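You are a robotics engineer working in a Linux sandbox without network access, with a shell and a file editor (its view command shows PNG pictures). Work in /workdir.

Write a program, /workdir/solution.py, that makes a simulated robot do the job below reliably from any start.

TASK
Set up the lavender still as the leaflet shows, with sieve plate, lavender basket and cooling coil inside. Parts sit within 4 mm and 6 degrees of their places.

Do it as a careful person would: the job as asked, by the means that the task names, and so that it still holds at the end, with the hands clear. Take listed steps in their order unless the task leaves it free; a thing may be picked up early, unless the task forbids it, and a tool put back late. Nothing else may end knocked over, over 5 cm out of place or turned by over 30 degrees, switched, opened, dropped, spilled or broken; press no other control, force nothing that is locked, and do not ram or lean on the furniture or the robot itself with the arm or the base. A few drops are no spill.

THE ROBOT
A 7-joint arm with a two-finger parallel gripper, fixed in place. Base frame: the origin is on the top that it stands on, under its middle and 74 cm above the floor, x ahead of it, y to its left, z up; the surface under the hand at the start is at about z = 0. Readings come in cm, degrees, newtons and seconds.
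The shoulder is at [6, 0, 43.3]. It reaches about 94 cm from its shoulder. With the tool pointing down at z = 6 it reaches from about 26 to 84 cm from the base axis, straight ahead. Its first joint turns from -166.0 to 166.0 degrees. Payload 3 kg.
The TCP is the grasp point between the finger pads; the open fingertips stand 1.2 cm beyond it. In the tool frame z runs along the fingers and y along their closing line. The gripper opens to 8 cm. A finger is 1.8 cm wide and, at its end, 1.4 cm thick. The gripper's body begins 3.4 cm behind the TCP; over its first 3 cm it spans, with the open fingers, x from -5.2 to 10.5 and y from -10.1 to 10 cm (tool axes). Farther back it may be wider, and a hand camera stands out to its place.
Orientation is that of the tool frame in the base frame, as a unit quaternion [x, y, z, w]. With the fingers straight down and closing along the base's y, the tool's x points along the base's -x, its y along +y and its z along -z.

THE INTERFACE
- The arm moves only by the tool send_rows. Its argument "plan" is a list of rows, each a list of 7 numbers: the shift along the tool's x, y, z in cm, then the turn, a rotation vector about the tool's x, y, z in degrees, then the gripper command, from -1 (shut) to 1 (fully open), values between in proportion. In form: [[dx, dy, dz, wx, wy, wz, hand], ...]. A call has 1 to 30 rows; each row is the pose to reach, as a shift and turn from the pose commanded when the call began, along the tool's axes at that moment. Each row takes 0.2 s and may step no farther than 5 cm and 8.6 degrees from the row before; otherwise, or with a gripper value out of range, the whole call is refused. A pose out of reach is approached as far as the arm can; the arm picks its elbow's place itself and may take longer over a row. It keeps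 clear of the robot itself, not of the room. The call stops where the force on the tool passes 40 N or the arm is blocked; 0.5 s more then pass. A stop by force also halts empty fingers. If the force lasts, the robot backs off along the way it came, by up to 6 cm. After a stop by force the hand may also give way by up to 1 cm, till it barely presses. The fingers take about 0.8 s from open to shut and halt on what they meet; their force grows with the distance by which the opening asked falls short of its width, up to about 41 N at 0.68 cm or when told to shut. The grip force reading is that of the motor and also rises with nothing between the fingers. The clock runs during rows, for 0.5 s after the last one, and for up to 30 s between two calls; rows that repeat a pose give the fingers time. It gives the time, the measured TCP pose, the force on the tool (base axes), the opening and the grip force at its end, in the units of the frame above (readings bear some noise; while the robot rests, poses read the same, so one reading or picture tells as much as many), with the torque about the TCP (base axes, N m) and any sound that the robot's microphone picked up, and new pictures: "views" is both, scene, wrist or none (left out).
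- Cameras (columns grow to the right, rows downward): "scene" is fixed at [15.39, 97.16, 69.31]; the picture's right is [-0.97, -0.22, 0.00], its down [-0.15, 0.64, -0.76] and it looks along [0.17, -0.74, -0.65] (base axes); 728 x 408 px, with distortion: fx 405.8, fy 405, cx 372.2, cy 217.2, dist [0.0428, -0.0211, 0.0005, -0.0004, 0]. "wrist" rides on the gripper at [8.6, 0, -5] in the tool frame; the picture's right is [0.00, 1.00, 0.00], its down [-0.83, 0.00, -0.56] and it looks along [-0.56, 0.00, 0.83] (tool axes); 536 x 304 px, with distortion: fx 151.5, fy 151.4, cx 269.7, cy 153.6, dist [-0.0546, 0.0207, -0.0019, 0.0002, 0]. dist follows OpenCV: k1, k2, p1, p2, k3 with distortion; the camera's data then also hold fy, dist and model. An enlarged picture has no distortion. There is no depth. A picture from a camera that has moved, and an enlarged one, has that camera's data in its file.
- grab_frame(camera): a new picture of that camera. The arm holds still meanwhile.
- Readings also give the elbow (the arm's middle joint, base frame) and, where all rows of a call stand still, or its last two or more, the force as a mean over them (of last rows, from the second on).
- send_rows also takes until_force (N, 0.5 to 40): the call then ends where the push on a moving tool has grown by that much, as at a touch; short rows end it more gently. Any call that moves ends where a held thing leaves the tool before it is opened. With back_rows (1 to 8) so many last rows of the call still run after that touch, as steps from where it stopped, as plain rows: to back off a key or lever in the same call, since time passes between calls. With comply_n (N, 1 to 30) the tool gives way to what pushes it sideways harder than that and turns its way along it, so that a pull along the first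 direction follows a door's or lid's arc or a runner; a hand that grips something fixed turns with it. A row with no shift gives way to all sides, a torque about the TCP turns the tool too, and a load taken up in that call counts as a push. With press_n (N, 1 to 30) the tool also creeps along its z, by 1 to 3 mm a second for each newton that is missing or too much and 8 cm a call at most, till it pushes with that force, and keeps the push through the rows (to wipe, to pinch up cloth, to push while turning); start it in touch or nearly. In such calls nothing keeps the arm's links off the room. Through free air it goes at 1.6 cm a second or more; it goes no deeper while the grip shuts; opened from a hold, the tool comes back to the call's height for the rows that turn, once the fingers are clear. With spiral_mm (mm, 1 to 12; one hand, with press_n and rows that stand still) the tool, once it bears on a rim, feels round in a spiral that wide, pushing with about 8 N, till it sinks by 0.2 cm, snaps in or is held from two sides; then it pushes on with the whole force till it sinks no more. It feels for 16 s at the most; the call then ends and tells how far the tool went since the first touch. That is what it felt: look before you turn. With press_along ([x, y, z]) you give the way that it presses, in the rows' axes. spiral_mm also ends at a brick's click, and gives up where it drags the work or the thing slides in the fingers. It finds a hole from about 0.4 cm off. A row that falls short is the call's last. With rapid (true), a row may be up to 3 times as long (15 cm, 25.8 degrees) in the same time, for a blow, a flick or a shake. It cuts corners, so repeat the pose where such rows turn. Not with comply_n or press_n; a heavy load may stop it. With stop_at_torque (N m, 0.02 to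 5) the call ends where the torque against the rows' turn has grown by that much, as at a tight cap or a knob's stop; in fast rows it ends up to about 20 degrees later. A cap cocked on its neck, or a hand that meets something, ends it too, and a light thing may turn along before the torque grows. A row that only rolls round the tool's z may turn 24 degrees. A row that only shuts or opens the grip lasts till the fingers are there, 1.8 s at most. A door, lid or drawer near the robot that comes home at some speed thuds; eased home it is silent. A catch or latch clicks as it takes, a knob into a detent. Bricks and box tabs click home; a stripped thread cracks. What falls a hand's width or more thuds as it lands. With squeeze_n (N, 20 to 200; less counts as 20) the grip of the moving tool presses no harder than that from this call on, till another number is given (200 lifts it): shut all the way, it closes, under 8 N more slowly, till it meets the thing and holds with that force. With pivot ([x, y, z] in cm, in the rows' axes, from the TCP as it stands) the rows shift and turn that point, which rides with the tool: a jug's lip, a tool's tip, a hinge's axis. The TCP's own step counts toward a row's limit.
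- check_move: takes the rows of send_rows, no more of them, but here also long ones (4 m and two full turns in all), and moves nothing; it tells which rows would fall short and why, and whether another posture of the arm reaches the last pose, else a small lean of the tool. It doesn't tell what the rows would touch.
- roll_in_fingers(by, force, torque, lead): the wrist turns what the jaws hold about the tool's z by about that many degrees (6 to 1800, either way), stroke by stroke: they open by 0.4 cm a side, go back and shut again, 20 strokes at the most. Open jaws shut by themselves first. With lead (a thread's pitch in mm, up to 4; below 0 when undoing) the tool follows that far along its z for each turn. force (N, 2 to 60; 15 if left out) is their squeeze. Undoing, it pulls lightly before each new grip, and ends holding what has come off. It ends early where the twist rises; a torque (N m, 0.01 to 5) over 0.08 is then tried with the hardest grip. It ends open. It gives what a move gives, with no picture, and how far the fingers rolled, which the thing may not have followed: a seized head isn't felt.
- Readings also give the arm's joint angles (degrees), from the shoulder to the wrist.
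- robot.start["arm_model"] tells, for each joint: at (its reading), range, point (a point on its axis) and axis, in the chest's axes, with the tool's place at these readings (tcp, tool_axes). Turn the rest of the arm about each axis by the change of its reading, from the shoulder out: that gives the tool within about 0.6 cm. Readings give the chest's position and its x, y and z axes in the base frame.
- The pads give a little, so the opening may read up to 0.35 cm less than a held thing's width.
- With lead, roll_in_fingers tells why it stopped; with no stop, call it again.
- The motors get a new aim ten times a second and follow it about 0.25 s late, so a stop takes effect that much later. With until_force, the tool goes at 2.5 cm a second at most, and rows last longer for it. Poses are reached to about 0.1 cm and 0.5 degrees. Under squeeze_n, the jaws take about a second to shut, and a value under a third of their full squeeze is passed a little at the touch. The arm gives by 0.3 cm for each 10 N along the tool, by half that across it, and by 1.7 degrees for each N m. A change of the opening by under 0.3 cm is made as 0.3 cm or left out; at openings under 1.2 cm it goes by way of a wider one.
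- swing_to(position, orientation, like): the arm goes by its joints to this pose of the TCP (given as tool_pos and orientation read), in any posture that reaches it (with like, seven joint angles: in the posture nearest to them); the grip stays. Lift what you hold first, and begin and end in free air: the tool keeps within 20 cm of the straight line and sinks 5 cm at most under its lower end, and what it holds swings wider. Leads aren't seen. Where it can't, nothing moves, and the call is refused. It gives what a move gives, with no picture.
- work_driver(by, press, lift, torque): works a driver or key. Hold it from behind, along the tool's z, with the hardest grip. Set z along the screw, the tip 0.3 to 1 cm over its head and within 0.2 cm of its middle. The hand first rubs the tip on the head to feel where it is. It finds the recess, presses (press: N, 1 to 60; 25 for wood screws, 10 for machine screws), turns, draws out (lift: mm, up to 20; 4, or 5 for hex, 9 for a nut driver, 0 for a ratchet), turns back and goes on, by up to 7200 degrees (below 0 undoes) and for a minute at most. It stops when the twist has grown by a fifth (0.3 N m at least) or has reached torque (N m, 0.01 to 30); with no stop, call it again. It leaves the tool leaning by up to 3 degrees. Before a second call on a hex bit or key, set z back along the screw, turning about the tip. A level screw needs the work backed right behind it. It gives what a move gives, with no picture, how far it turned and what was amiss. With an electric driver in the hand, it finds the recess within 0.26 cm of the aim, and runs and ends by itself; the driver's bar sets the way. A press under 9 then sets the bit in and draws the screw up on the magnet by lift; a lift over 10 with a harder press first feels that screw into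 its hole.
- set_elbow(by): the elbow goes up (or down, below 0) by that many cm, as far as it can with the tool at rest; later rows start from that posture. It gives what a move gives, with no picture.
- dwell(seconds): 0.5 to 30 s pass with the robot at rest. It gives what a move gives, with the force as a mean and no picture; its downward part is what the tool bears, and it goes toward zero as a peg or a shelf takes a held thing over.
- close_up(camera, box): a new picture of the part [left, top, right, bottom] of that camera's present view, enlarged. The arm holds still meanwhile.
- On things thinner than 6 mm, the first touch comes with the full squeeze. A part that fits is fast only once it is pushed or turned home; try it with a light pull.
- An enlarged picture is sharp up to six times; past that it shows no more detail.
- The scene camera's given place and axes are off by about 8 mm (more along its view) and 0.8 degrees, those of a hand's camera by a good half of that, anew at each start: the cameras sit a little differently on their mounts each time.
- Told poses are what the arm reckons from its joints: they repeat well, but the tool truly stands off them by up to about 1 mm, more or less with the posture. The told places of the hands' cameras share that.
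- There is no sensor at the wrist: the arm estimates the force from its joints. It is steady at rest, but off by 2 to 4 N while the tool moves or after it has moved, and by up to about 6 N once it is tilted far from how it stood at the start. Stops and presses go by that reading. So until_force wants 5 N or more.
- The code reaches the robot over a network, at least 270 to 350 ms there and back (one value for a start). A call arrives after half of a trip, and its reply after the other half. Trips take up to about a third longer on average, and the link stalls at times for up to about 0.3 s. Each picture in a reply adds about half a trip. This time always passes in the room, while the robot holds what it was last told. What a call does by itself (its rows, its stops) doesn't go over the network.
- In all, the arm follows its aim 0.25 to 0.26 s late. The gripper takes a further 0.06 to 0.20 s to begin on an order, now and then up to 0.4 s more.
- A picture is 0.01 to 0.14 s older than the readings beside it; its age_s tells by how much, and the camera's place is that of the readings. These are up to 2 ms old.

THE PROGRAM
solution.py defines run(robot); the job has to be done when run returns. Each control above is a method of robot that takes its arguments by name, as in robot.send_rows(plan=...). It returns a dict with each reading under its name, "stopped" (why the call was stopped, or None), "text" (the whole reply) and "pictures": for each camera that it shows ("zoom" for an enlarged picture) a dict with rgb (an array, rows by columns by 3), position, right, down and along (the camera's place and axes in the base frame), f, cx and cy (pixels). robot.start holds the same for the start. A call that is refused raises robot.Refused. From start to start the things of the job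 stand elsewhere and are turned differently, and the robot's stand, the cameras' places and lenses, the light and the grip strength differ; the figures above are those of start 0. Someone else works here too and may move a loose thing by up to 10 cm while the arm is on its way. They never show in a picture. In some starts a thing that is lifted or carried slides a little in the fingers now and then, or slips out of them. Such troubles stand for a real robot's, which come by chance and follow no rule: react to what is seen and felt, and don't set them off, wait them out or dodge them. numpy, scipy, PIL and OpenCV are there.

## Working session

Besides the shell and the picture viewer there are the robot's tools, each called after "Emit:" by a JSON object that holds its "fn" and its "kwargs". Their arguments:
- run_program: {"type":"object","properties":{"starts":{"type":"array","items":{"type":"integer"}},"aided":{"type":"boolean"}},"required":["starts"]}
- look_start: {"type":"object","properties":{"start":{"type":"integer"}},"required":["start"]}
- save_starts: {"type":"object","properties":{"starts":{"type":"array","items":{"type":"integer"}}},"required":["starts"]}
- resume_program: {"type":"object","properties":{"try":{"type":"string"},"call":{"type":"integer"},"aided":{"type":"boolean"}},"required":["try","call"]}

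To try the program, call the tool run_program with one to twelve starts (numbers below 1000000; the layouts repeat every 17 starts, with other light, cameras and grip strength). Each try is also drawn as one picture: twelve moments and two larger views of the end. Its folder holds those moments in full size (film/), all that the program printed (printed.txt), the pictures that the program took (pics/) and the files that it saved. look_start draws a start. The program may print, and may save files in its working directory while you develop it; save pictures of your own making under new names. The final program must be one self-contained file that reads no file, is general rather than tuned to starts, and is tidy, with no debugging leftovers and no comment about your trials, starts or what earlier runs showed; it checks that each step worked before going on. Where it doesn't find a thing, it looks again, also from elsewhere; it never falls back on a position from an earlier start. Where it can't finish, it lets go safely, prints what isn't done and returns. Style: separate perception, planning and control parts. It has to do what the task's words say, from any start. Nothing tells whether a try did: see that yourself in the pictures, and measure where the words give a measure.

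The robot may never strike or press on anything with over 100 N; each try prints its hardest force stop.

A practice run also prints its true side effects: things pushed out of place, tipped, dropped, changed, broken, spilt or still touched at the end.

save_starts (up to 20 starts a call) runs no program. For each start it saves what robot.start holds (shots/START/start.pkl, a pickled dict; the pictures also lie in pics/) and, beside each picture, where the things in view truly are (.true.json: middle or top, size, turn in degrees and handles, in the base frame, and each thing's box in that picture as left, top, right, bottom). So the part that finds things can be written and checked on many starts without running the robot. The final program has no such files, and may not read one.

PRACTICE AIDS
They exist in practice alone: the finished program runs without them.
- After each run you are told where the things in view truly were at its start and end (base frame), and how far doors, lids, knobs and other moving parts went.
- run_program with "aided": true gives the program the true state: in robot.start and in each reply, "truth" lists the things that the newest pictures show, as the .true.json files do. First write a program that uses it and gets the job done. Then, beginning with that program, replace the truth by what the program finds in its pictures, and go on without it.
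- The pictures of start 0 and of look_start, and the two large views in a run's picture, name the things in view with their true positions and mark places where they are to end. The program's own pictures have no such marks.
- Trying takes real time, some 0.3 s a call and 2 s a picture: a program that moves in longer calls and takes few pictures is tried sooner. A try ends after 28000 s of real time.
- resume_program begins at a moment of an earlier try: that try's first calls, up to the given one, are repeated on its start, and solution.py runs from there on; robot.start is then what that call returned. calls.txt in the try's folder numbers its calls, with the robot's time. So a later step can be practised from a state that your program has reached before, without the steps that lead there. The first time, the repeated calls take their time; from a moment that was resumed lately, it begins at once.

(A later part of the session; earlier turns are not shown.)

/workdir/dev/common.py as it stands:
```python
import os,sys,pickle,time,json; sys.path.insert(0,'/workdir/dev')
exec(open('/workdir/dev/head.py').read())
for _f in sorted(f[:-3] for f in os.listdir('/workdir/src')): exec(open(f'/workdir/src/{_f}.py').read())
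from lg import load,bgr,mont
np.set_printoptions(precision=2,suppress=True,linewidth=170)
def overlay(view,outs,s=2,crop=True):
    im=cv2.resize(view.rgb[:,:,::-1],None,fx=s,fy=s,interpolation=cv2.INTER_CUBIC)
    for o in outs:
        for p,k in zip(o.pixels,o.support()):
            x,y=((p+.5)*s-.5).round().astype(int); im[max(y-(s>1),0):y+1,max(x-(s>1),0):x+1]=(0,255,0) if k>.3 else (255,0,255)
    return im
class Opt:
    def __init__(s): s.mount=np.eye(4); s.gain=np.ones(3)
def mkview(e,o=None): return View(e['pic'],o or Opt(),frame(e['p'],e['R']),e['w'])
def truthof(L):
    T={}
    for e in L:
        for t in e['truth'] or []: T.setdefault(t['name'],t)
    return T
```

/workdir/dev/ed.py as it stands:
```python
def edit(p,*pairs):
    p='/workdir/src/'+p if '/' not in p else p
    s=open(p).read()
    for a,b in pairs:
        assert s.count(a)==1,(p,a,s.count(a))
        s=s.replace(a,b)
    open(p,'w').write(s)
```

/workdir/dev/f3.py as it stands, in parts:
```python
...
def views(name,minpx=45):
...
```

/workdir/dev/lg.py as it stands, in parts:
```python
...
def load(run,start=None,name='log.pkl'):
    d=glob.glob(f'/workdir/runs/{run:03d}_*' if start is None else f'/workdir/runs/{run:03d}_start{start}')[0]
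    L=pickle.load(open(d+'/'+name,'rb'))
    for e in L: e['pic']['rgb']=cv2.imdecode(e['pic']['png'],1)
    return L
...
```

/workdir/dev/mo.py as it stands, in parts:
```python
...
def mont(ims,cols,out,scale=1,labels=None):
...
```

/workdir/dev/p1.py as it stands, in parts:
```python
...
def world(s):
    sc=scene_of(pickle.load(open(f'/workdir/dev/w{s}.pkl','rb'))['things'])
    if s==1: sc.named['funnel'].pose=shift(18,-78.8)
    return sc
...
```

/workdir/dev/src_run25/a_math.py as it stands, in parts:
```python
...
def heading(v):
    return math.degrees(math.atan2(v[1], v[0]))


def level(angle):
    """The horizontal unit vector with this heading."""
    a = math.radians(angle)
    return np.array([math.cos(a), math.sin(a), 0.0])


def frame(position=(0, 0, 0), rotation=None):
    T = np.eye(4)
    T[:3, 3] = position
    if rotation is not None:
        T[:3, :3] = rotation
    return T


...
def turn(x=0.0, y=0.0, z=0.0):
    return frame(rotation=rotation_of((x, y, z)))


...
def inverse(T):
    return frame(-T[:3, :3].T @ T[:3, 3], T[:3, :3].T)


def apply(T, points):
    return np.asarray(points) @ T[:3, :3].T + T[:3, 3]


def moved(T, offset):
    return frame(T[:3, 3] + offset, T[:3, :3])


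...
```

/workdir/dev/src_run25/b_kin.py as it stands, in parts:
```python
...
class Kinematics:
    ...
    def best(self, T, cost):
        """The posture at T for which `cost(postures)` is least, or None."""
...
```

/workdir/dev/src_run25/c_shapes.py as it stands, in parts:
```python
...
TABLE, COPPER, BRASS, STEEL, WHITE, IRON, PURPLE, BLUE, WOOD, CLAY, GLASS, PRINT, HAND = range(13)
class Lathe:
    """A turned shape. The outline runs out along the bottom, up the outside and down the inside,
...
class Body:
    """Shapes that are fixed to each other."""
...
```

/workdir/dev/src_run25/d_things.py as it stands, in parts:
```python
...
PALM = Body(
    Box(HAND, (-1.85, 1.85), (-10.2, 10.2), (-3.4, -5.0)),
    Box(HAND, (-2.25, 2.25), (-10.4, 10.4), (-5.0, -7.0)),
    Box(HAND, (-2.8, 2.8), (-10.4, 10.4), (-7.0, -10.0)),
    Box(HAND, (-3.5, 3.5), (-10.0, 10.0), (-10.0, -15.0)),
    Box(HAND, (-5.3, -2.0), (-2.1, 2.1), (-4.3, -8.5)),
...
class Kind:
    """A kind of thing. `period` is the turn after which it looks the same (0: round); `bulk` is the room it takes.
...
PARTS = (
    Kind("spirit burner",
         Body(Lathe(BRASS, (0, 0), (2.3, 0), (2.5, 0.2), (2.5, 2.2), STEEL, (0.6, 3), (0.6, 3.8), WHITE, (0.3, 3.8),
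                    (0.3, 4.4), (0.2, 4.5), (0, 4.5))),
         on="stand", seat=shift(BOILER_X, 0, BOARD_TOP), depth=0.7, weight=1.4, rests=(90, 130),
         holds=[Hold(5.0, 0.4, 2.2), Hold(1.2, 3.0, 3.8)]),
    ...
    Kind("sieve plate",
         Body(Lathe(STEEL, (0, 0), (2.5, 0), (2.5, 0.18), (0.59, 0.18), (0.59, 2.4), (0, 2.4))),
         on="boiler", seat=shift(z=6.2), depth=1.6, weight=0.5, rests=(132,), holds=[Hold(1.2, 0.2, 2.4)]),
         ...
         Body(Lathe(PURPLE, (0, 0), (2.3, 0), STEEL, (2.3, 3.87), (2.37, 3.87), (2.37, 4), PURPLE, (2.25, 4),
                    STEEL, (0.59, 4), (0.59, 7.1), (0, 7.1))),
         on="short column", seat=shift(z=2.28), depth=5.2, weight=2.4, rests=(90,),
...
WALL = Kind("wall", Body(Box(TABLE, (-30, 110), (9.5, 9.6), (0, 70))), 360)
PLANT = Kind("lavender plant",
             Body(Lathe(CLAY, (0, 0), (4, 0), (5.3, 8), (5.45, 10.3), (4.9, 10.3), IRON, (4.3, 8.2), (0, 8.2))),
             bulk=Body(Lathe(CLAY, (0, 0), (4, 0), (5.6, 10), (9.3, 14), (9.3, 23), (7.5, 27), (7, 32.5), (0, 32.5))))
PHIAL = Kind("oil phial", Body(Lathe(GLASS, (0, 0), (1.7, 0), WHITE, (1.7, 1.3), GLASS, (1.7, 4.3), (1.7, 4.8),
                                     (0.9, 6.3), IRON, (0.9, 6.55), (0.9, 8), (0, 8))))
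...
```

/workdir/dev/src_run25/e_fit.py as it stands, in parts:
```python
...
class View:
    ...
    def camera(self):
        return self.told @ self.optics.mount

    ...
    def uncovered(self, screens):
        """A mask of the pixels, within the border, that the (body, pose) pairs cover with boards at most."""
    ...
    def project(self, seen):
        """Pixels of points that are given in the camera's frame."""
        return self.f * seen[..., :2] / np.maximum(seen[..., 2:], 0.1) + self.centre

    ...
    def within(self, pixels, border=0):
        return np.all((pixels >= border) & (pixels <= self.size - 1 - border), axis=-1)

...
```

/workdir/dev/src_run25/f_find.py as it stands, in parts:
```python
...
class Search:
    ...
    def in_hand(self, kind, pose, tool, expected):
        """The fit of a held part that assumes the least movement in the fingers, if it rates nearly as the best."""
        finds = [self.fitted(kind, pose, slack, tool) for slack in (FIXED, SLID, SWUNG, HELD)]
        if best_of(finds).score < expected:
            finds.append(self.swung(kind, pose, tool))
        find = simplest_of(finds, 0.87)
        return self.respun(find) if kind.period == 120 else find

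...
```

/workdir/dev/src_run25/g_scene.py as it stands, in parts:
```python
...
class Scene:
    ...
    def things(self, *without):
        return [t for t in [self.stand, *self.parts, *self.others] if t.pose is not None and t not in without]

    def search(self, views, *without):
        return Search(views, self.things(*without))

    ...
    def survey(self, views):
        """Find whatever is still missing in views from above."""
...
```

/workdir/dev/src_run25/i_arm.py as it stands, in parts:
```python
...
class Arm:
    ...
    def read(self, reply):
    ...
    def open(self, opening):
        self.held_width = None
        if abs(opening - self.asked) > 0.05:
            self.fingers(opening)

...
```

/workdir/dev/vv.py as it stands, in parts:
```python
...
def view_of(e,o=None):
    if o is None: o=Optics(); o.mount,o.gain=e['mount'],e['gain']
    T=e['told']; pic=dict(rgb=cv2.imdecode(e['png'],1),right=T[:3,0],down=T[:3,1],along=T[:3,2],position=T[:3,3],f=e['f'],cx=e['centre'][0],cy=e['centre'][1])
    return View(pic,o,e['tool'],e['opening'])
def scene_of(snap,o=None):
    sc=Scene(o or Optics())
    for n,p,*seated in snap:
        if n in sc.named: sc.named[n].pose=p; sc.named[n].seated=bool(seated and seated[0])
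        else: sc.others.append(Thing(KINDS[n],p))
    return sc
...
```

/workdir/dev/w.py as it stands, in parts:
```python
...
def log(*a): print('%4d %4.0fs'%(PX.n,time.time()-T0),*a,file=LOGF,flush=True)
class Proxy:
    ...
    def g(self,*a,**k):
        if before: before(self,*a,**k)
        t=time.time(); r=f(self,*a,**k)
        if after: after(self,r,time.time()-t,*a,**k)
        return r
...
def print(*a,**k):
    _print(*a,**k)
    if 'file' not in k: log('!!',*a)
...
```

View /workdir/v/a.png

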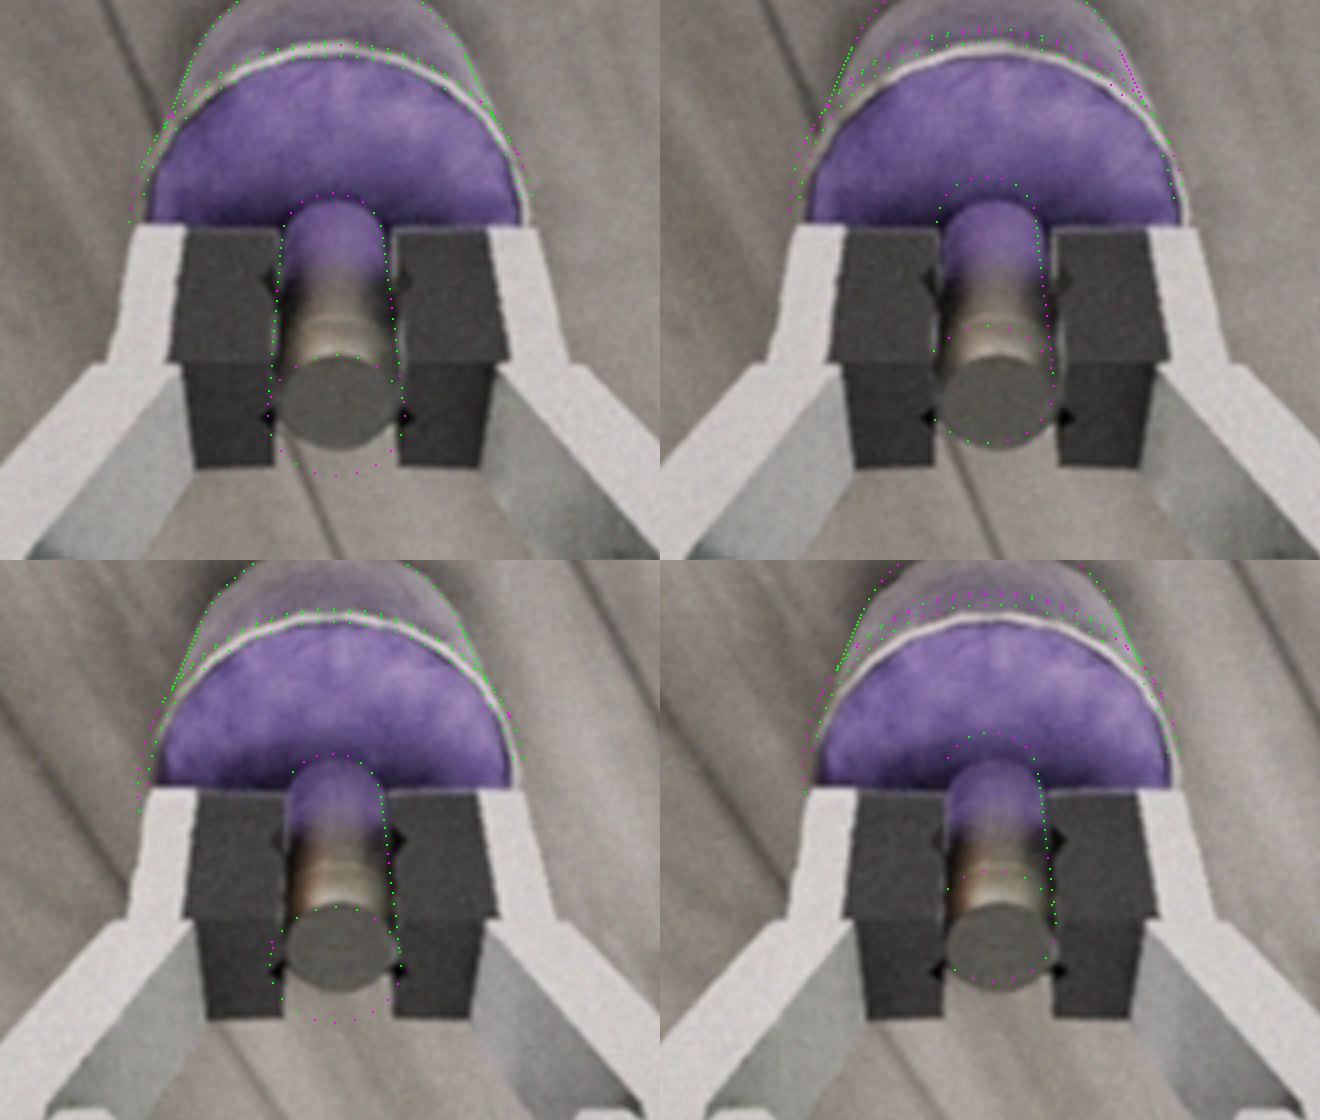

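```bash
cd /workdir && grep -h "EXAMINE" runs/02[2-6]*/log.txt | cut -c1-170 | awk '{$1="";$2="";print}' | sort | head -70; cat dev/s2.py | head -60
```

```text
  EXAMINE blue flask True 3 views best 61 [ 24. -44.85 2.69] err[-0.1 -0.05 0.09] tilt 0.1/0 1s
  EXAMINE cooling coil True 3 views best 57 [49.28 -0.52 2.27] err[-0.12 -0.22 -0.03] tilt 86.3/86 1s
  EXAMINE cooling coil True 3 views best 57 [51.35 -7.28 2.3 ] err[-0.15 0.02 -0.1 ] tilt 89.4/89 1s
  EXAMINE cooling coil True 3 views best 58 [51.31 1.44 2.19] err[-0.09 -0.26 -0.01] tilt 84.9/85 1s
  EXAMINE cooling coil True 3 views best 60 [52.03 -8.38 2.37] err[-0.07 0.02 -0.03] tilt 89.8/89 1s
  EXAMINE cooling coil True 3 views best 65 [ 55.39 -42.36 2.16] err[-0.11 -0.16 -0.04] tilt 85.2/85 1s
  EXAMINE cooling coil True 3 views best 77 [ 24.72 -40.16 17.49] err[-0.08 -0.26 -0.01] tilt 0.0/1 0s
  EXAMINE cooling coil True 3 views best 80 [ 20.1 -18.85 17.51] err[-0.1 0.05 0.01] tilt 0.0/1 0s
  EXAMINE cooling coil True 3 views best 80 [ 22.48 -20.92 17.5 ] err[-0.12 0.18 -0. ] tilt 0.0/1 0s
  EXAMINE cooling coil True 3 views best 81 [25.95 14.61 17.49] err[-0.15 0.01 -0.01] tilt 0.0/1 0s
  EXAMINE cooling coil True 3 views best 81 [26.65 -1.26 17.5 ] err[-0.05 0.04 0. ] tilt 0.0/1 0s
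  EXAMINE cooling coil True 3 views best 81 [27.94 2.38 17.49] err[ 0.04 -0.02 -0.01] tilt 0.0/1 0s
  EXAMINE cooling coil True 3 views best 81 [30.9 6.98 17.49] err[-0.1 -0.02 -0.01] tilt 0.0/1 0s
  EXAMINE funnel False 0 views best 0 [-24.11 2.64 2. ] err[-42.11 81.44 0.2 ] tilt 89.9/0 0s
  EXAMINE funnel True 3 views best 64 [ 30.76 -13.18 1.44] err[-0.04 -0.08 0.04] tilt 64.1/64 1s
  EXAMINE funnel True 3 views best 65 [ 30.73 -13.21 1.45] err[-0.07 -0.11 0.05] tilt 64.1/64 1s
  EXAMINE funnel True 3 views best 65 [ 30.75 -13.19 1.47] err[-0.05 -0.09 0.07] tilt 64.0/64 1s
  EXAMINE funnel True 3 views best 65 [ 30.75 -13.19 1.47] err[-0.05 -0.09 0.07] tilt 64.0/64 1s
  EXAMINE funnel True 3 views best 65 [ 30.75 -13.2 1.47] err[-0.05 -0.1 0.07] tilt 64.1/64 1s
  EXAMINE funnel True 3 views best 66 [ 30.74 -13.18 1.43] err[-0.06 -0.08 0.03] tilt 64.1/64 1s
  EXAMINE funnel True 3 views best 66 [ 30.74 -13.2 1.46] err[-0.06 -0.1 0.06] tilt 64.2/64 1s
  EXAMINE funnel True 3 views best 67 [ 30.74 -13.2 1.46] err[-0.06 -0.1 0.06] tilt 64.2/64 1s
  EXAMINE funnel True 3 views best 70 [ 30.78 -13.21 1.45] err[-0.02 -0.11 0.05] tilt 64.1/64 1s
  EXAMINE funnel True 3 views best 83 [ 17.85 -78.98 1.8 ] err[-0.15 -0.18 0. ] tilt 0.0/0 1s
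  EXAMINE onion dome False 3 views best 0 [32.9 38.01 3.56] err[-13.87 -3. 0.75] tilt 1.6/124 3s
  EXAMINE onion dome True 3 views best 71 [46.78 40.97 2.86] err[-0.02 -0.03 0.06] tilt 123.8/124 1s
  EXAMINE short column True 3 views best 68 [34.39 60.76 3.75] err[-0.01 0.06 -0.05] tilt 0.0/0 1s
  EXAMINE sieve plate True 3 views best 77 [27.45 20.12 1.37] err[-0.05 -0.08 0.17] tilt 0.4/0 1s
  EXAMINE small ring True 3 views best 63 [ 24.46 -20.98 0.51] err[-1.14 0.42 0.01] tilt 0.1/0 yaw-0.2 1s
  EXAMINE spirit burner False 3 views best 2 [11.7 36.1 1.89] err[-0.2 0.01 73.59] tilt 0.4/0 3s
  EXAMINE spirit burner False 3 views best 28 [ 16.65 -20.51 4.09] err[ 4.75 -56.61 75.79] tilt 130.2/0 7s
  EXAMINE spirit burner True 2 views best 50 [ 20.52 -16.7 2.47] err[ 8.62 -52.8 74.17] tilt 156.0/0 1s
  EXAMINE spirit burner True 2 views best 55 [ 20.76 -16.68 2.41] err[ 8.86 -52.78 74.11] tilt 154.7/0 1s
  EXAMINE spirit burner True 2 views best 75 [ 1.06 32.01 2.25] err[ 0.06 -0.19 -0.05] tilt 0.0/0 1s
  EXAMINE spirit burner True 3 views best 32 [ 21.69 -39.54 4.45] err[ 9.79 -75.64 76.15] tilt 0.0/0 7s
  EXAMINE spirit burner True 3 views best 43 [ 22.01 -39.17 2.39] err[ 10.13 -75.27 74.11] tilt 178.9/0 16s
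  EXAMINE spirit burner True 3 views best 44 [ 21.9 -39.43 4.45] err[ 10. -75.53 76.15] tilt 0.0/0 7s
  EXAMINE spirit burner True 3 views best 45 [ 22.01 -39.2 2.39] err[ 10.13 -75.3 74.11] tilt 178.9/0 6s
  EXAMINE spirit burner True 3 views best 46 [ 18.95 -44.38 0.26] err[ 7.05 -80.48 71.96] tilt 87.0/0 7s
  EXAMINE spirit burner True 3 views best 46 [ 21.99 -39.21 2.39] err[ 10.11 -75.3 74.11] tilt 178.9/0 9s
  EXAMINE spirit burner True 3 views best 47 [ 21.78 -39.63 4.45] err[ 9.88 -75.73 76.15] tilt 0.0/0 7s
  EXAMINE spirit burner True 3 views best 47 [ 21.91 -39.4 2.11] err[ 10.01 -75.5 73.81] tilt 167.4/0 7s
  EXAMINE spirit burner True 3 views best 47 [ 22.02 -39.22 2.39] err[ 10.13 -75.31 74.11] tilt 178.9/0 6s
  EXAMINE spirit burner True 3 views best 48 [ 21.99 -39.21 2.39] err[ 10.11 -75.3 74.11] tilt 178.9/0 6s
  EXAMINE spirit burner True 3 views best 48 [ 22.03 -39.21 4.45] err[ 10.13 -75.31 76.15] tilt 0.0/0 7s
  EXAMINE spirit burner True 3 views best 52 [ 20.15 -16.94 2.55] err[ 8.25 -53.04 74.25] tilt 157.7/0 6s
  EXAMINE tall cooler True 3 views best 59 [ 29.25 -38.75 2.88] err[-0.25 -0.95 -0.02] tilt 90.2/90 6s
"""s2.py name.. : refine a part's lathe outline from run views"""
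from vv import *
exec(open('/workdir/dev/shapefit.py').read().split('\n',1)[1])
_i=Lathe.__init__
def _init(s,*o,**k): _i(s,*o,**k); s.outline=o
Lathe.__init__=_init
exec(open('/workdir/src/d_things.py').read())
KINDS.update({k.name:k for k in (STAND,*PARTS)})
M=pickle.load(open('/workdir/dev/mounts.pkl','rb'))
RUNS=eval(os.environ.get('RUNS','[(19,4),(19,7),(20,4),(20,7)]'))
ALL={rs:views_of(*rs) for rs in RUNS}
def data(name):
    D=[]; kind=KINDS[name]
    for rs,V in ALL.items():
        o=Optics(); o.mount,o.gain=M.get(rs,V[-1]['mount']),V[-1]['gain']; seen=[]
        for e in V:
            tr=[t for t in e['truth'] if t['name']==name]; sc=scene_of(e['after']); t=sc.named[name]
            if not tr or t.pose is None or e['n']<42: continue
            tr=tr[0]; v=view_of(e,o); pose=t.pose.copy(); held=e.get('held')==name
            if not v.shows(t.middle) or v.scale_at(t.middle)<11: continue
            if any(gap(v.tool,a)[0]<1.0 and h==held for a,h in seen): continue
            if abs(tr['tilt']-angle_between(pose[:3,2],UP))>2.5: continue
            P=apply(pose,kind.body.corners)
            if tr['tilt']<3:
                pose[2,3]+=tr['foot_top_z'][0]-P[:,2].min() if held else tr['foot_top_z'][0]-pose[2,3]
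                if not held: pose=frame(pose[:3,3])@turn(z=heading(pose[:3,0]))
            if not kind.period:
                if np.linalg.norm(apply(pose,kind.body.middle)-tr['centre'])>0.8: continue
                pose=moved(pose,(np.array(tr['centre'])-apply(pose,kind.body.middle))*[1,1,tr['tilt']>=3])
            for u in sc.things(t):
                tu=[x for x in e['truth'] if x['name']==u.name and x['tilt']<2]
                if tu and u.kind.on: u.pose[2,3]=tu[0]['foot_top_z'][0]
            s=sc.search([v],t)
            if s.share_in_view(kind,pose)<0.3: continue
            seen.append((v.tool,held))
            D.append((v,pose,screens_before(v,t.middle,kind.body.reach,s.screens),held or tr['tilt']>=3,(rs,e['n'])))
    return D[::max(1,len(D)//26)]
def body_of(kind,p):
    sh=[]; top=kind.body.bounds[1][2]
    for i,s in enumerate(kind.body.shapes):
        if not s.rims: sh.append(s); continue
        i=min(i,1) if 'ring' in kind.name else i
        o=[(x[0] and p('%d r%.2f'%(i,x[0]),x[0],.08), x[1] if x[1]==0 or abs(x[1]-top)<1e-6 else p('%d z%.2f'%(i,x[1]),x[1],.12)) if isinstance(x,tuple) else x for x in s.outline]
        sh.append(Lathe(*o,at=s.at))
    return Body(*sh)
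if __name__=='__main__':
  for name in sys.argv[1:]:
    kind=next(k for k in PARTS if name in k.name); D=data(kind.name)
    def sight(p):
        B=body_of(kind,p); S=[]
        for k,(v,pose,scr,free,_) in enumerate(D):
            if free: x=p('P%d'%k,np.zeros(5+bool(kind.period)),[.15,.15,.04,.7,.7,1][:5+bool(kind.period)]); x=[*x,0][:6]
            else: x=p('P%d'%k,np.zeros(2+bool(kind.period)),[.15,.15,1][:2+bool(kind.period)]); x=[x[0],x[1],0,0,0,[*x,0][2]]
            S.append((v,v.camera,B,nudged(pose,np.array(x),kind.body.middle),scr))
        return S
    p=Par(); O=shapefit(sight,p,(6,4,3,2,2),4.)
    print('==',kind.name,len(D),'views; support %.2f'%np.mean(np.concatenate([o.support() for o in O])),'dz held',np.round([p['P%d'%k][2] for k,d in enumerate(D) if d[3]],2))
    print('  ','; '.join('%s>%.2f(%.0f)'%(k.replace('0 ',''),p[k],100*p.sd[k]) for k in p if k[0]!='P' and p.sd[k]<.06))
    O=sorted(O,key=lambda o:-len(o.points))[:6]; ims=[]
    for o in O:
```

```bash
cd /workdir && cat dev/worlds.py dev/top.py | head -80; ls dev/*.pkl | head -30
```

```text
from common import *
import glob
def rundir(s): return glob.glob(f'/workdir/runs/01[12]_start{s}')[0]
def survey(s):
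    L=pickle.load(open(rundir(s)+'/log.pkl','rb'))
    for e in L: e['pic']['rgb']=cv2.imdecode(e['pic']['png'],1)
    return L
def truths(s):
    T=[]
    def add(t):
        if not any(u['name']==t['name'] and np.linalg.norm(np.subtract(u['centre'],t['centre']))<2 for u in T): T.append(t)
    for e in pickle.load(open(rundir(s)+'/log.pkl','rb')):
        for t in e['truth'] or []: add(t)
    for d in glob.glob('/workdir/shots/*'):
        if int(os.path.basename(d))%17==s:
            for f in glob.glob(d+'/pics/*.true.json')+glob.glob(d+'/*.true.json'):
                j=json.load(open(f)); j=j if isinstance(j,list) else j.get('things',j)
                for t in j:
                    if t['name'] in ('lavender plant','oil phial','leaflet','parts board'): add(t)
    return T
if __name__=='__main__':
  for s in range(17):
    T=truths(s)
    print(s,[(t['name'][:9],t['centre'][:2],t['yaw']) for t in T if t['name'] in ('lavender plant','leaflet')],[(t['name'],t['centre'],t['yaw'],t['tilt'],t['size']) for t in T if t['tilt']>3])
KINDS={k.name:k for k in (STAND,*PARTS,PARTS_BOARD,LEAFLET,PLANT,PHIAL)}
def pose_of(t):
    """model pose from a truth entry (upright things only)"""
    c=np.array(t['centre'],float); k=KINDS[t['name']]; z0=t['foot_top_z'][0]
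    T=frame([c[0],c[1],0])@turn(z=t['yaw'])
    if t['tilt']>3: return None
    if 'ring' in k.name: return T@shift(y=-0.7,z=z0)
    if k.name=='swan neck': return T@shift(x=-8,z=z0)
    if k.name=='parts board': return T@shift(x=-8,y=3.5)
    if k.name in('leaflet','still stand','lavender plant'): return T
    return T@shift(z=z0)
KINDS['still stand']=STAND
from p1 import *
def top(sc,c,R=28,s=8):
    im=np.full((2*R*s,2*R*s,3),255,np.uint8)
    px=lambda P:np.stack([(c[1]-P[...,1]+R)*s,(c[0]-P[...,0]+R)*s],-1).astype(np.int32)
    for t in sorted(sc.things(),key=lambda t:t.kind.bulk.bounds[1][2]):
        for sh in t.kind.bulk.shapes:
            P=apply(t.pose@sh.at,sh.corners); cv2.polylines(im,[cv2.convexHull(px(P))],True,(0,0,255) if 'coil' in t.name else (90,90,90),1)
        cv2.putText(im,t.name.split()[-1],tuple(map(int,px(t.middle))),0,.4,(255,0,0),1)
    cv2.line(im,tuple(map(int,px(np.array(c)))),tuple(map(int,px(np.array(c)*.85))),(0,160,0),1)
    return im
if __name__=='__main__':
    ims=[]
    for s in map(int,sys.argv[1:]):
        sc=world(s); c=sc.named['cooling coil'].middle; print(s,c); ims.append(top(sc,c))
    mont(ims,3,'/workdir/v/a.png',1,sys.argv[1:])
dev/c1.pkl
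dev/d2.pkl
dev/f1.pkl
dev/f2.pkl
dev/mounts.pkl
dev/mounts2.pkl
dev/w0.pkl
dev/w1.pkl
dev/w10.pkl
dev/w11.pkl
dev/w12.pkl
dev/w13.pkl
dev/w14.pkl
dev/w15.pkl
dev/w16.pkl
dev/w2.pkl
dev/w3.pkl
dev/w4.pkl
dev/w5.pkl
dev/w6.pkl
dev/w7.pkl
dev/w8.pkl
dev/w9.pkl
```

```bash
cd /workdir/dev && sed -n 1,30p p1.py && cat > mos.py <<'EOF'
from p1 import *
def mosaic(s,R=100,k=2):
    L=survey(s); g=np.arange(-R,R,1/k); X,Y=np.meshgrid(g[::-1][:int(1.5*R*k)],g[::-1],indexing='ij')
    P=np.stack([X,Y,0*X],-1); im=np.zeros(X.shape+(3,),np.uint8); best=np.full(X.shape,1e9)
    for e in L:
        v=mkview(e)
        seen=apply(inverse(v.camera),P.reshape(-1,3)).reshape(P.shape); px=v.project(seen)
        m=v.uncovered([(v.fingers,v.tool),(PALM,v.tool)])
        ok=v.within(px,2)&(seen[...,2]>1); c=np.clip(px,0,v.size-1).astype(int)
        ok&=m[c[...,1],c[...,0]]>0
        d=np.linalg.norm(P-v.camera[:3,3],axis=-1); ok&=d<best
        im[ok]=v.rgb[c[...,1],c[...,0]][ok][:,::-1]; best[ok]=d[ok]
    px=lambda p:np.stack([(R-p[...,1])*k,(R-p[...,0])*k],-1).astype(np.int32)
    sc=world(s)
    pts=np.array([t.middle for t in sc.things() if t.kind is not WALL]+[np.zeros(3)])
    cv2.polylines(im,[cv2.convexHull(px(pts))],True,(0,255,0),1)
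    pts=np.array([t.middle for t in sc.things() if t.kind not in (WALL,PLANT,PHIAL)]+[np.zeros(3)])
    cv2.polylines(im,[cv2.convexHull(px(pts))],True,(0,255,255),1)
    for a in range(-80,81,8):
        for r in (38,50,62): cv2.circle(im,tuple(map(int,px(level(a)*r))),1,(0,0,255),-1)
    return im
S=list(map(int,sys.argv[1:])); mont([mosaic(s) for s in S],3,'/workdir/v/a.png',1,S)
EOF
OMP_NUM_THREADS=1 python mos.py 0 1 2 3 4 5 6 7 8
```

```text
from vv import *
START=pickle.load(open('/workdir/shots/0/start.pkl','rb'))
def world(s):
    sc=scene_of(pickle.load(open(f'/workdir/dev/w{s}.pkl','rb'))['things'])
    if s==1: sc.named['funnel'].pose=shift(18,-78.8)
    return sc
def tilt_of(T): return angle_between(T[:3,2],-UP)
if __name__=='__main__':
  K=Kinematics(START); D={}
  for s in map(int,sys.argv[1:]):
    sc=world(s); q=np.array(START['joint angles'],float); out=[]; T0=time.time()
    for part in sc.parts:
      for attempt in range(4):
        t0=time.time(); k=part.kind; g=sc.seat_of(part); depth=sc.depth_of(part); P=Planner(K,sc.things(part),q); tag=''
        plan=P.transfer(k,part.pose,depth,[(g,k.depth)])
        if plan is None or not attempt and P.regrasp_pays(k,plan,[(g,k.depth)]):
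            other=P.transfer(k,part.pose,depth,[(h,HOLE_DEPTH) for h in sc.holes_for(k) if gap(h,part.pose)[0]>2]+P.parking(k,part.middle))
            if other: tag='PARK '; plan=other
        t1=time.time()
        if plan is None:
            push=P.nudge(k,part.pose); out.append(k.name+' NOPLAN %.0f+%.0fs %s'%(t1-t0,time.time()-t1,push and (push.tool[:3,3],push.way,tilt_of(push.tool))))
            if push: part.pose=push.outcome; continue
            part.pose=g; break
        D.setdefault(k.name,[]).append('%.1f/%.0f'%(plan.grasp.tool[2,3],angle_between(plan.grasp.tool[:3,2],-UP)))
        a=Router(Space(K,sc.things()),q,plan.pick.opening,None).path(plan.pick.joints)
        low=K.nearest(moved(plan.pick.pose@plan.grasp.tool,plan.pick.route.loaded),plan.pick.joints)
        b=Router(Space(K,sc.things(part)),low,plan.grasp.width,load_of(k,plan.grasp)).path(plan.place.joints)
        q=K.nearest(moved(plan.place.pose@plan.grasp.tool,plan.place.route.empty),plan.place.joints); part.pose=plan.place.pose
        if tag or not a or not b or plan.pick.cost+plan.place.cost>9 or time.time()-t0>12: out.append('%s%s c%.0f(%.0f %.0f) t%.0f,%.0f p%s%s %.0f+%.0fs'%(tag,k.name.split()[-1][:6],plan.cost,plan.pick.cost,plan.place.cost,tilt_of(plan.pick.pose@plan.grasp.tool),tilt_of(plan.place.pose@plan.grasp.tool),len(a) if a else 'NONE',len(b) if b else 'NONE',t1-t0,time.time()-t1))
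        if not tag: break
```

View /workdir/v/a.png

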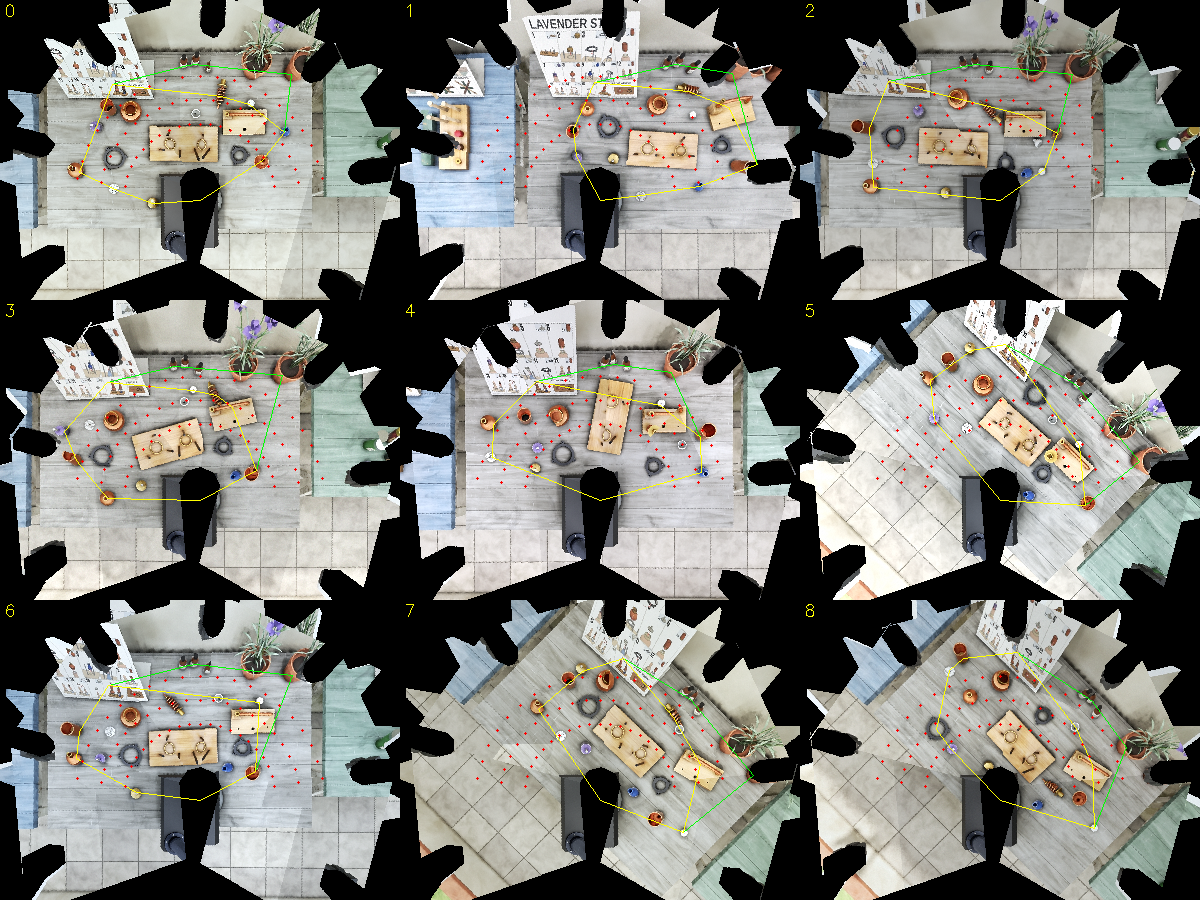

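```bash
cd /workdir
cat dev/head.py dev/ed.py; cd dev; cat > tc.py <<'EOF'
import glob,re
from collections import Counter
C=Counter(); R={}
for f in sorted(glob.glob('/workdir/runs/02[4-6]*/log.txt')):
    L=open(f).read().split('\n'); part=None
    for i,l in enumerate(L):
        if '=====' in l: part=l.split('===== ')[1]
        if ('  sits' in l or 'NOT SITS' in l) and 'held' in L[i-1]:
            t='touch' in L[i-2]; C[part,t]+=1
            m=re.search(r'toseat \[([^\]]*)\]',L[i-1]); R.setdefault(part,[]).append('%.2f%s'%(float(m.group(1).split()[2]),'' if t else '*'))
for k,v in R.items(): print(k,' '.join(v))
EOF
python tc.py
```

```text
import contextlib
import functools
import heapq
import itertools
import math
from collections import namedtuple

import cv2
import numpy as np
from scipy.spatial import cKDTree
from scipy.spatial.transform import Rotation

def edit(p,*pairs):
    p='/workdir/src/'+p if '/' not in p else p
    s=open(p).read()
    for a,b in pairs:
        assert s.count(a)==1,(p,a,s.count(a))
        s=s.replace(a,b)
    open(p,'w').write(s)
spirit burner 0.22* 0.07 0.18 0.04 0.28* 0.14 0.09 0.05 0.05 0.10 0.04
large ring -0.01 0.00 0.01 0.04 -0.03 0.02 0.04 0.10 0.05 0.03 0.02
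boiler 0.01 -0.02 -0.00 -0.00 0.04* 0.01 0.02 0.03 0.07 0.01 0.03
sieve plate 0.10 0.11 0.14 0.06 0.10 -0.02 0.13 0.04 0.12 0.04 0.06
short column -0.05 -0.08 -0.02 0.00 -0.06 0.01 -0.05 -0.11 -0.09 -0.07 -0.12
lavender basket -0.13 -0.09 -0.08 -0.13 -0.10 -0.17 0.01* -0.12 -0.00 0.32*
onion dome -0.01 -0.04 -0.05 0.12 -0.04 -0.04 0.00 -0.04 0.03 0.00
blue flask 0.06 0.03 -0.12 -0.03 0.07 -0.25 0.04 -0.06 0.13 -0.17
funnel 0.12 -0.00 0.04 0.11* 0.08 0.04 0.05 0.15 0.08 0.08
small ring 0.02 0.04 0.01 -0.02 0.06 0.01 -0.01 -0.00 -0.01 -0.01
tall cooler 0.16 0.04 0.11 0.02 0.11 -0.03 0.11 0.11 0.14 0.08
cooling coil 0.26 0.15 0.18 0.09 0.13 0.00 0.06 0.25 0.05
swan neck 0.22* -0.34* -0.04 0.10 0.20 0.03 0.22 -0.05
thermometer -0.12 0.03 0.11 0.01 0.05 -0.04 0.02 0.01
```

```bash
cd /workdir/dev && python - <<'EOF'
from ed import edit
edit('d_things.py',
("STEEL, (0.59, 4), (0.59, 7.1), (0, 7.1))),","STEEL, (0.59, 4), (0.59, 6.98), (0.48, 7.1), (0, 7.1))),"),
("(0.59, 0.18), (0.59, 2.4), (0, 2.4))),","(0.59, 0.18), (0.59, 2.28), (0.48, 2.4), (0, 2.4))),"))
EOF
tail -8 s2.py; RUNS='[(26,17),(26,19),(26,24),(25,11),(25,13),(25,15)]' OMP_NUM_THREADS=1 timeout 560 python s2.py basket sieve
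```

```text
        return S
    p=Par(); O=shapefit(sight,p,(6,4,3,2,2),4.)
    print('==',kind.name,len(D),'views; support %.2f'%np.mean(np.concatenate([o.support() for o in O])),'dz held',np.round([p['P%d'%k][2] for k,d in enumerate(D) if d[3]],2))
    print('  ','; '.join('%s>%.2f(%.0f)'%(k.replace('0 ',''),p[k],100*p.sd[k]) for k in p if k[0]!='P' and p.sd[k]<.06))
    O=sorted(O,key=lambda o:-len(o.points))[:6]; ims=[]
    for o in O:
        im=overlay(o.view,[o],2); c=(o.pixels.min(0)+o.pixels.max(0)).astype(int); x,y=np.clip(c-[200,170],0,[im.shape[1]-400,im.shape[0]-340]); ims.append(im[y:y+340,x:x+400])
    mont(ims,3,'/workdir/v/%s.png'%name.split()[-1],1)
== lavender basket 31 views; support 0.85 dz held [-0.    0.01 -0.    0.01 -0.   -0.   -0.    0.    0.02  0.01  0.01  0.    0.    0.    0.01 -0.02  0.07  0.01  0.01]
   r2.30>2.36(1); r2.37>2.37(1); z4.00>3.91(2); r2.25>2.37(0); r0.59>0.59(0); z6.98>6.97(2); r0.48>0.50(1)
== sieve plate 48 views; support 0.83 dz held [-0.01 -0.01  0.   -0.    0.01  0.02  0.02  0.01  0.01 -0.    0.   -0.01  0.    0.01 -0.   -0.    0.02 -0.01 -0.02  0.    0.01  0.01 -0.  ]
   r2.50>2.50(0); z0.18>0.24(1); r0.59>0.56(0); z2.28>2.37(2)
```

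View /workdir/v/basket.png

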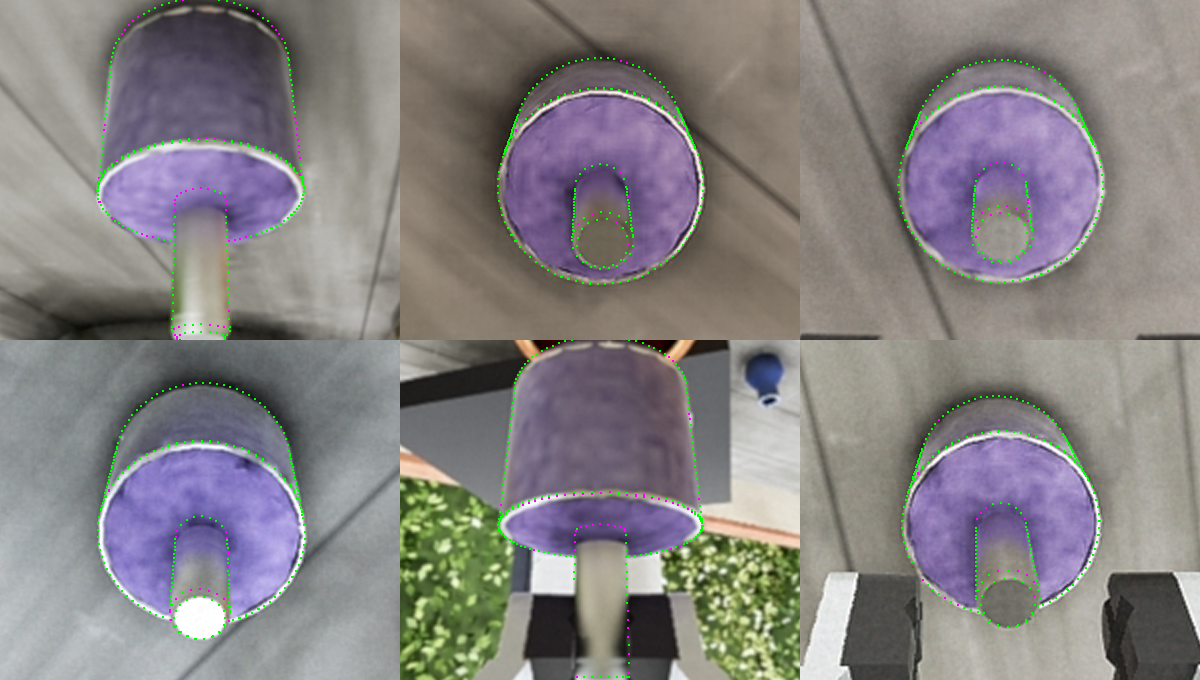

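View /workdir/v/sieve.png

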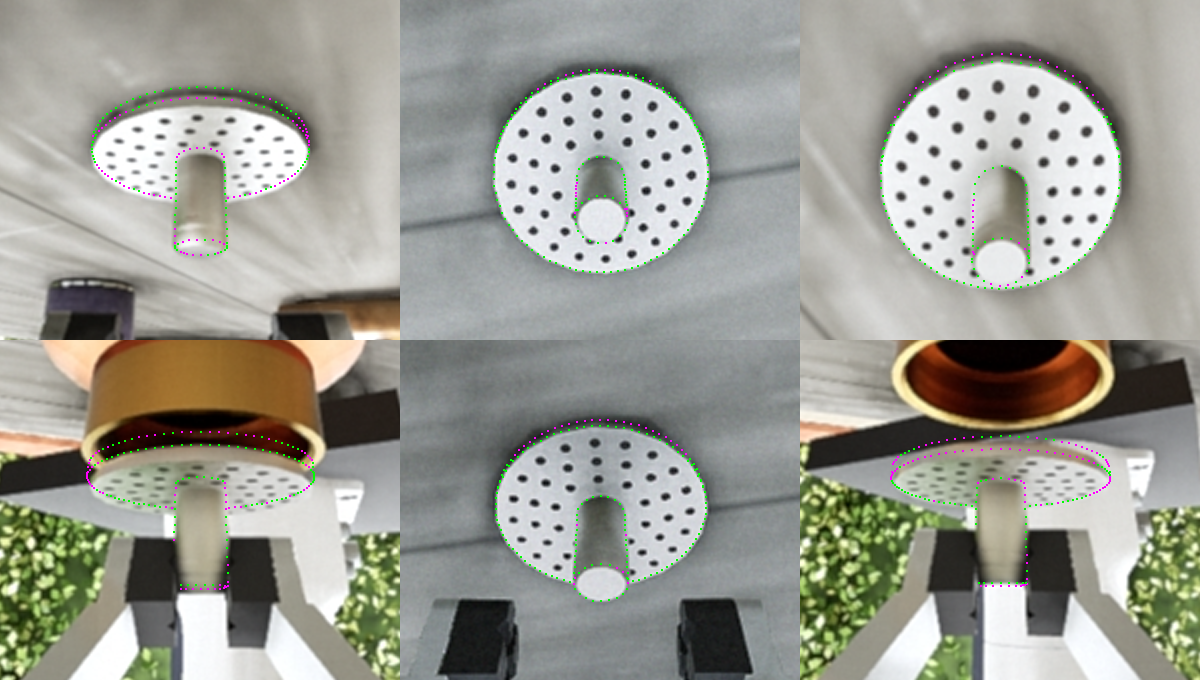

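```bash
cd /workdir/dev && cat > hv.py <<'EOF'
"""hv.py name : in-hand z error of model variants"""
from vv import *
name=sys.argv[1]; kind=next(k for k in PARTS if name in k.name)
D=[]
for d in sorted(glob.glob('/workdir/runs/02[2-6]*/views.pkl')):
    V=pickle.load(open(d,'rb')); k=0
    for e in V:
        tr=[t for t in e['truth'] if t['name']==kind.name]
        if e.get('held')==kind.name and tr and tr[0]['tilt']<3 and k<4:
            k+=1; D.append((d.split('/')[-2],e,tr[0]))
print(len(D),'views')
VAR=eval(open('/workdir/dev/var.py').read())[name]
rng=np.random.default_rng(0); noise=rng.normal(size=(len(D),3))*[.1,.1,.03]
for label,body in [('now',kind.body),*VAR.items()]:
    K=Kind(kind.name,body,kind.period); E=[]; S=[]
    for (d,e,tr),nz in zip(D,noise):
        v=view_of(e); sc=scene_of(e['after']); t=sc.named[kind.name]
        pose=frame(t.pose[:3,3])@turn(z=heading(t.pose[:3,0]))
        pose=moved(pose,np.array(tr['centre'])-apply(pose,kind.body.middle)); true=pose; pose=moved(pose,nz)
        f=sc.search([v],t).in_hand(K,pose,v.tool,0.0)
        E.append(apply(f.pose,kind.body.middle)-apply(true,kind.body.middle)); S.append(f.score)
    E=np.array(E); print('%-8s score %.2f min %.2f  z mean %.2f sd %.2f max %.2f %.2f  xy rms %.2f max %.2f'%(label,np.mean(S),min(S),E[:,2].mean(),E[:,2].std(),E[:,2].min(),E[:,2].max(),np.sqrt((E[:,:2]**2).sum(1).mean()),np.linalg.norm(E[:,:2],axis=1).max()),flush=True)
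EOF
cat > var.py <<'EOF'
{'basket':{
'old':Body(Lathe(PURPLE, (0, 0), (2.3, 0), STEEL, (2.3, 3.87), (2.37, 3.87), (2.37, 4), PURPLE, (2.25, 4),STEEL, (0.59, 4), (0.59, 7.1), (0, 7.1))),
'plain':Body(Lathe(PURPLE, (0, 0), (2.36, 0), (2.36, 3.93), STEEL, (0.59, 3.93), (0.59, 6.97), (0.5,7.1), (0, 7.1))),
'plain4':Body(Lathe(PURPLE, (0, 0), (2.36, 0), (2.36, 4), STEEL, (0.59, 4), (0.59, 6.97), (0.5,7.1), (0, 7.1))),
'two':Body(Lathe(PURPLE, (0, 0), (2.36, 0), STEEL,(2.36, 4), PURPLE,(2.2,4), STEEL, (0.59, 4), (0.59, 6.97), (0.5,7.1), (0, 7.1))),
'two2':Body(Lathe(PURPLE, (0, 0), (2.33, 0), STEEL,(2.33, 4), PURPLE,(2.17,4), STEEL, (0.59, 4), (0.59, 6.97), (0.5,7.1), (0, 7.1))),
'band':Body(Lathe(PURPLE, (0, 0), (2.33, 0), STEEL,(2.33, 3.87), (2.33,4), PURPLE,(2.2,4), STEEL, (0.59, 4), (0.59, 6.97), (0.5,7.1), (0, 7.1))),
},
'sieve':{
'old':Body(Lathe(STEEL, (0, 0), (2.5, 0), (2.5, 0.18), (0.59, 0.18), (0.59, 2.4), (0, 2.4))),
'fit':Body(Lathe(STEEL, (0, 0), (2.5, 0), (2.5, 0.24), (0.57, 0.24), (0.57, 2.4), (0, 2.4))),
'bev':Body(Lathe(STEEL, (0, 0), (2.35, 0), (2.5,.15), (2.5, 0.3), (0.58, 0.3), (0.58, 2.4), (0, 2.4))),
'bev2':Body(Lathe(STEEL, (0, 0), (2.35, 0), (2.5,.15), (2.5, 0.3), (0.59, 0.3), (0.59, 2.28),(.5,2.4), (0, 2.4))),
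'bev3':Body(Lathe(STEEL, (0, 0), (2.35, 0), (2.5,.15), (2.5, 0.4), (0.59, 0.4), (0.59, 2.4), (0, 2.4))),
}}
EOF
(OMP_NUM_THREADS=1 python hv.py basket > /tmp/b.txt 2>&1 &  OMP_NUM_THREADS=1 python hv.py sieve > /tmp/s.txt 2>&1; wait); cat /tmp/b.txt /tmp/s.txt
```

```text
69 views
now      score 0.49 min 0.39  z mean 0.04 sd 0.11 max -0.35 0.52  xy rms 0.17 max 0.40
old      score 0.48 min 0.37  z mean 0.01 sd 0.15 max -0.47 0.48  xy rms 0.18 max 0.40
plain    score 0.47 min 0.30  z mean 0.01 sd 0.11 max -0.42 0.33  xy rms 0.16 max 0.39
plain4   score 0.47 min 0.29  z mean 0.02 sd 0.10 max -0.34 0.34  xy rms 0.17 max 0.40
two      score 0.48 min 0.32  z mean 0.05 sd 0.08 max -0.10 0.31  xy rms 0.18 max 0.39
two2     score 0.48 min 0.32  z mean 0.12 sd 0.08 max -0.04 0.33  xy rms 0.22 max 0.47
band     score 0.49 min 0.38  z mean 0.09 sd 0.07 max -0.04 0.38  xy rms 0.20 max 0.40
72 views
now      score 0.47 min 0.11  z mean 0.07 sd 0.08 max -0.17 0.44  xy rms 0.15 max 0.39
old      score 0.47 min 0.10  z mean 0.07 sd 0.08 max -0.17 0.46  xy rms 0.17 max 0.75
fit      score 0.49 min 0.10  z mean 0.02 sd 0.08 max -0.23 0.52  xy rms 0.18 max 0.88
bev      score 0.50 min 0.12  z mean -0.02 sd 0.08 max -0.28 0.37  xy rms 0.14 max 0.33
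bev2     score 0.50 min 0.10  z mean -0.01 sd 0.05 max -0.28 0.11  xy rms 0.14 max 0.33
bev3     score 0.49 min 0.11  z mean -0.08 sd 0.10 max -0.21 0.44  xy rms 0.15 max 0.32
```

```bash
cd /workdir/dev && cat > var.py <<'EOF'
{'basket':{
'a':Body(Lathe(PURPLE, (0, 0), (2.38, 0), STEEL,(2.38, 4), PURPLE,(2.22,4), STEEL, (0.59, 4), (0.59, 6.97), (0.5,7.1), (0, 7.1))),
'b':Body(Lathe(PURPLE, (0, 0), (2.38, 0), STEEL,(2.38, 3.87),(2.38, 4), PURPLE,(2.22,4), STEEL, (0.59, 4), (0.59, 6.97), (0.5,7.1), (0, 7.1))),
'c':Body(Lathe(PURPLE, (0, 0), (2.36, 0), STEEL,(2.36, 3.87),(2.36, 4), PURPLE,(2.2,4), STEEL, (0.59, 4), (0.59, 6.97), (0.5,7.1), (0, 7.1))),
'd':Body(Lathe(PURPLE, (0, 0), (2.38, 0), STEEL,(2.38, 3.95), PURPLE,(2.22,3.95), STEEL, (0.59, 3.95), (0.59, 6.97), (0.5,7.1), (0, 7.1))),
}}
EOF
OMP_NUM_THREADS=1 python hv.py basket
```

```text
69 views
now      score 0.49 min 0.39  z mean 0.04 sd 0.11 max -0.35 0.52  xy rms 0.17 max 0.40
a        score 0.47 min 0.34  z mean 0.01 sd 0.09 max -0.13 0.36  xy rms 0.18 max 0.42
b        score 0.49 min 0.36  z mean 0.00 sd 0.09 max -0.20 0.30  xy rms 0.18 max 0.38
c        score 0.49 min 0.35  z mean 0.04 sd 0.08 max -0.12 0.32  xy rms 0.17 max 0.38
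d        score 0.49 min 0.33  z mean 0.03 sd 0.10 max -0.13 0.54  xy rms 0.18 max 0.42
```

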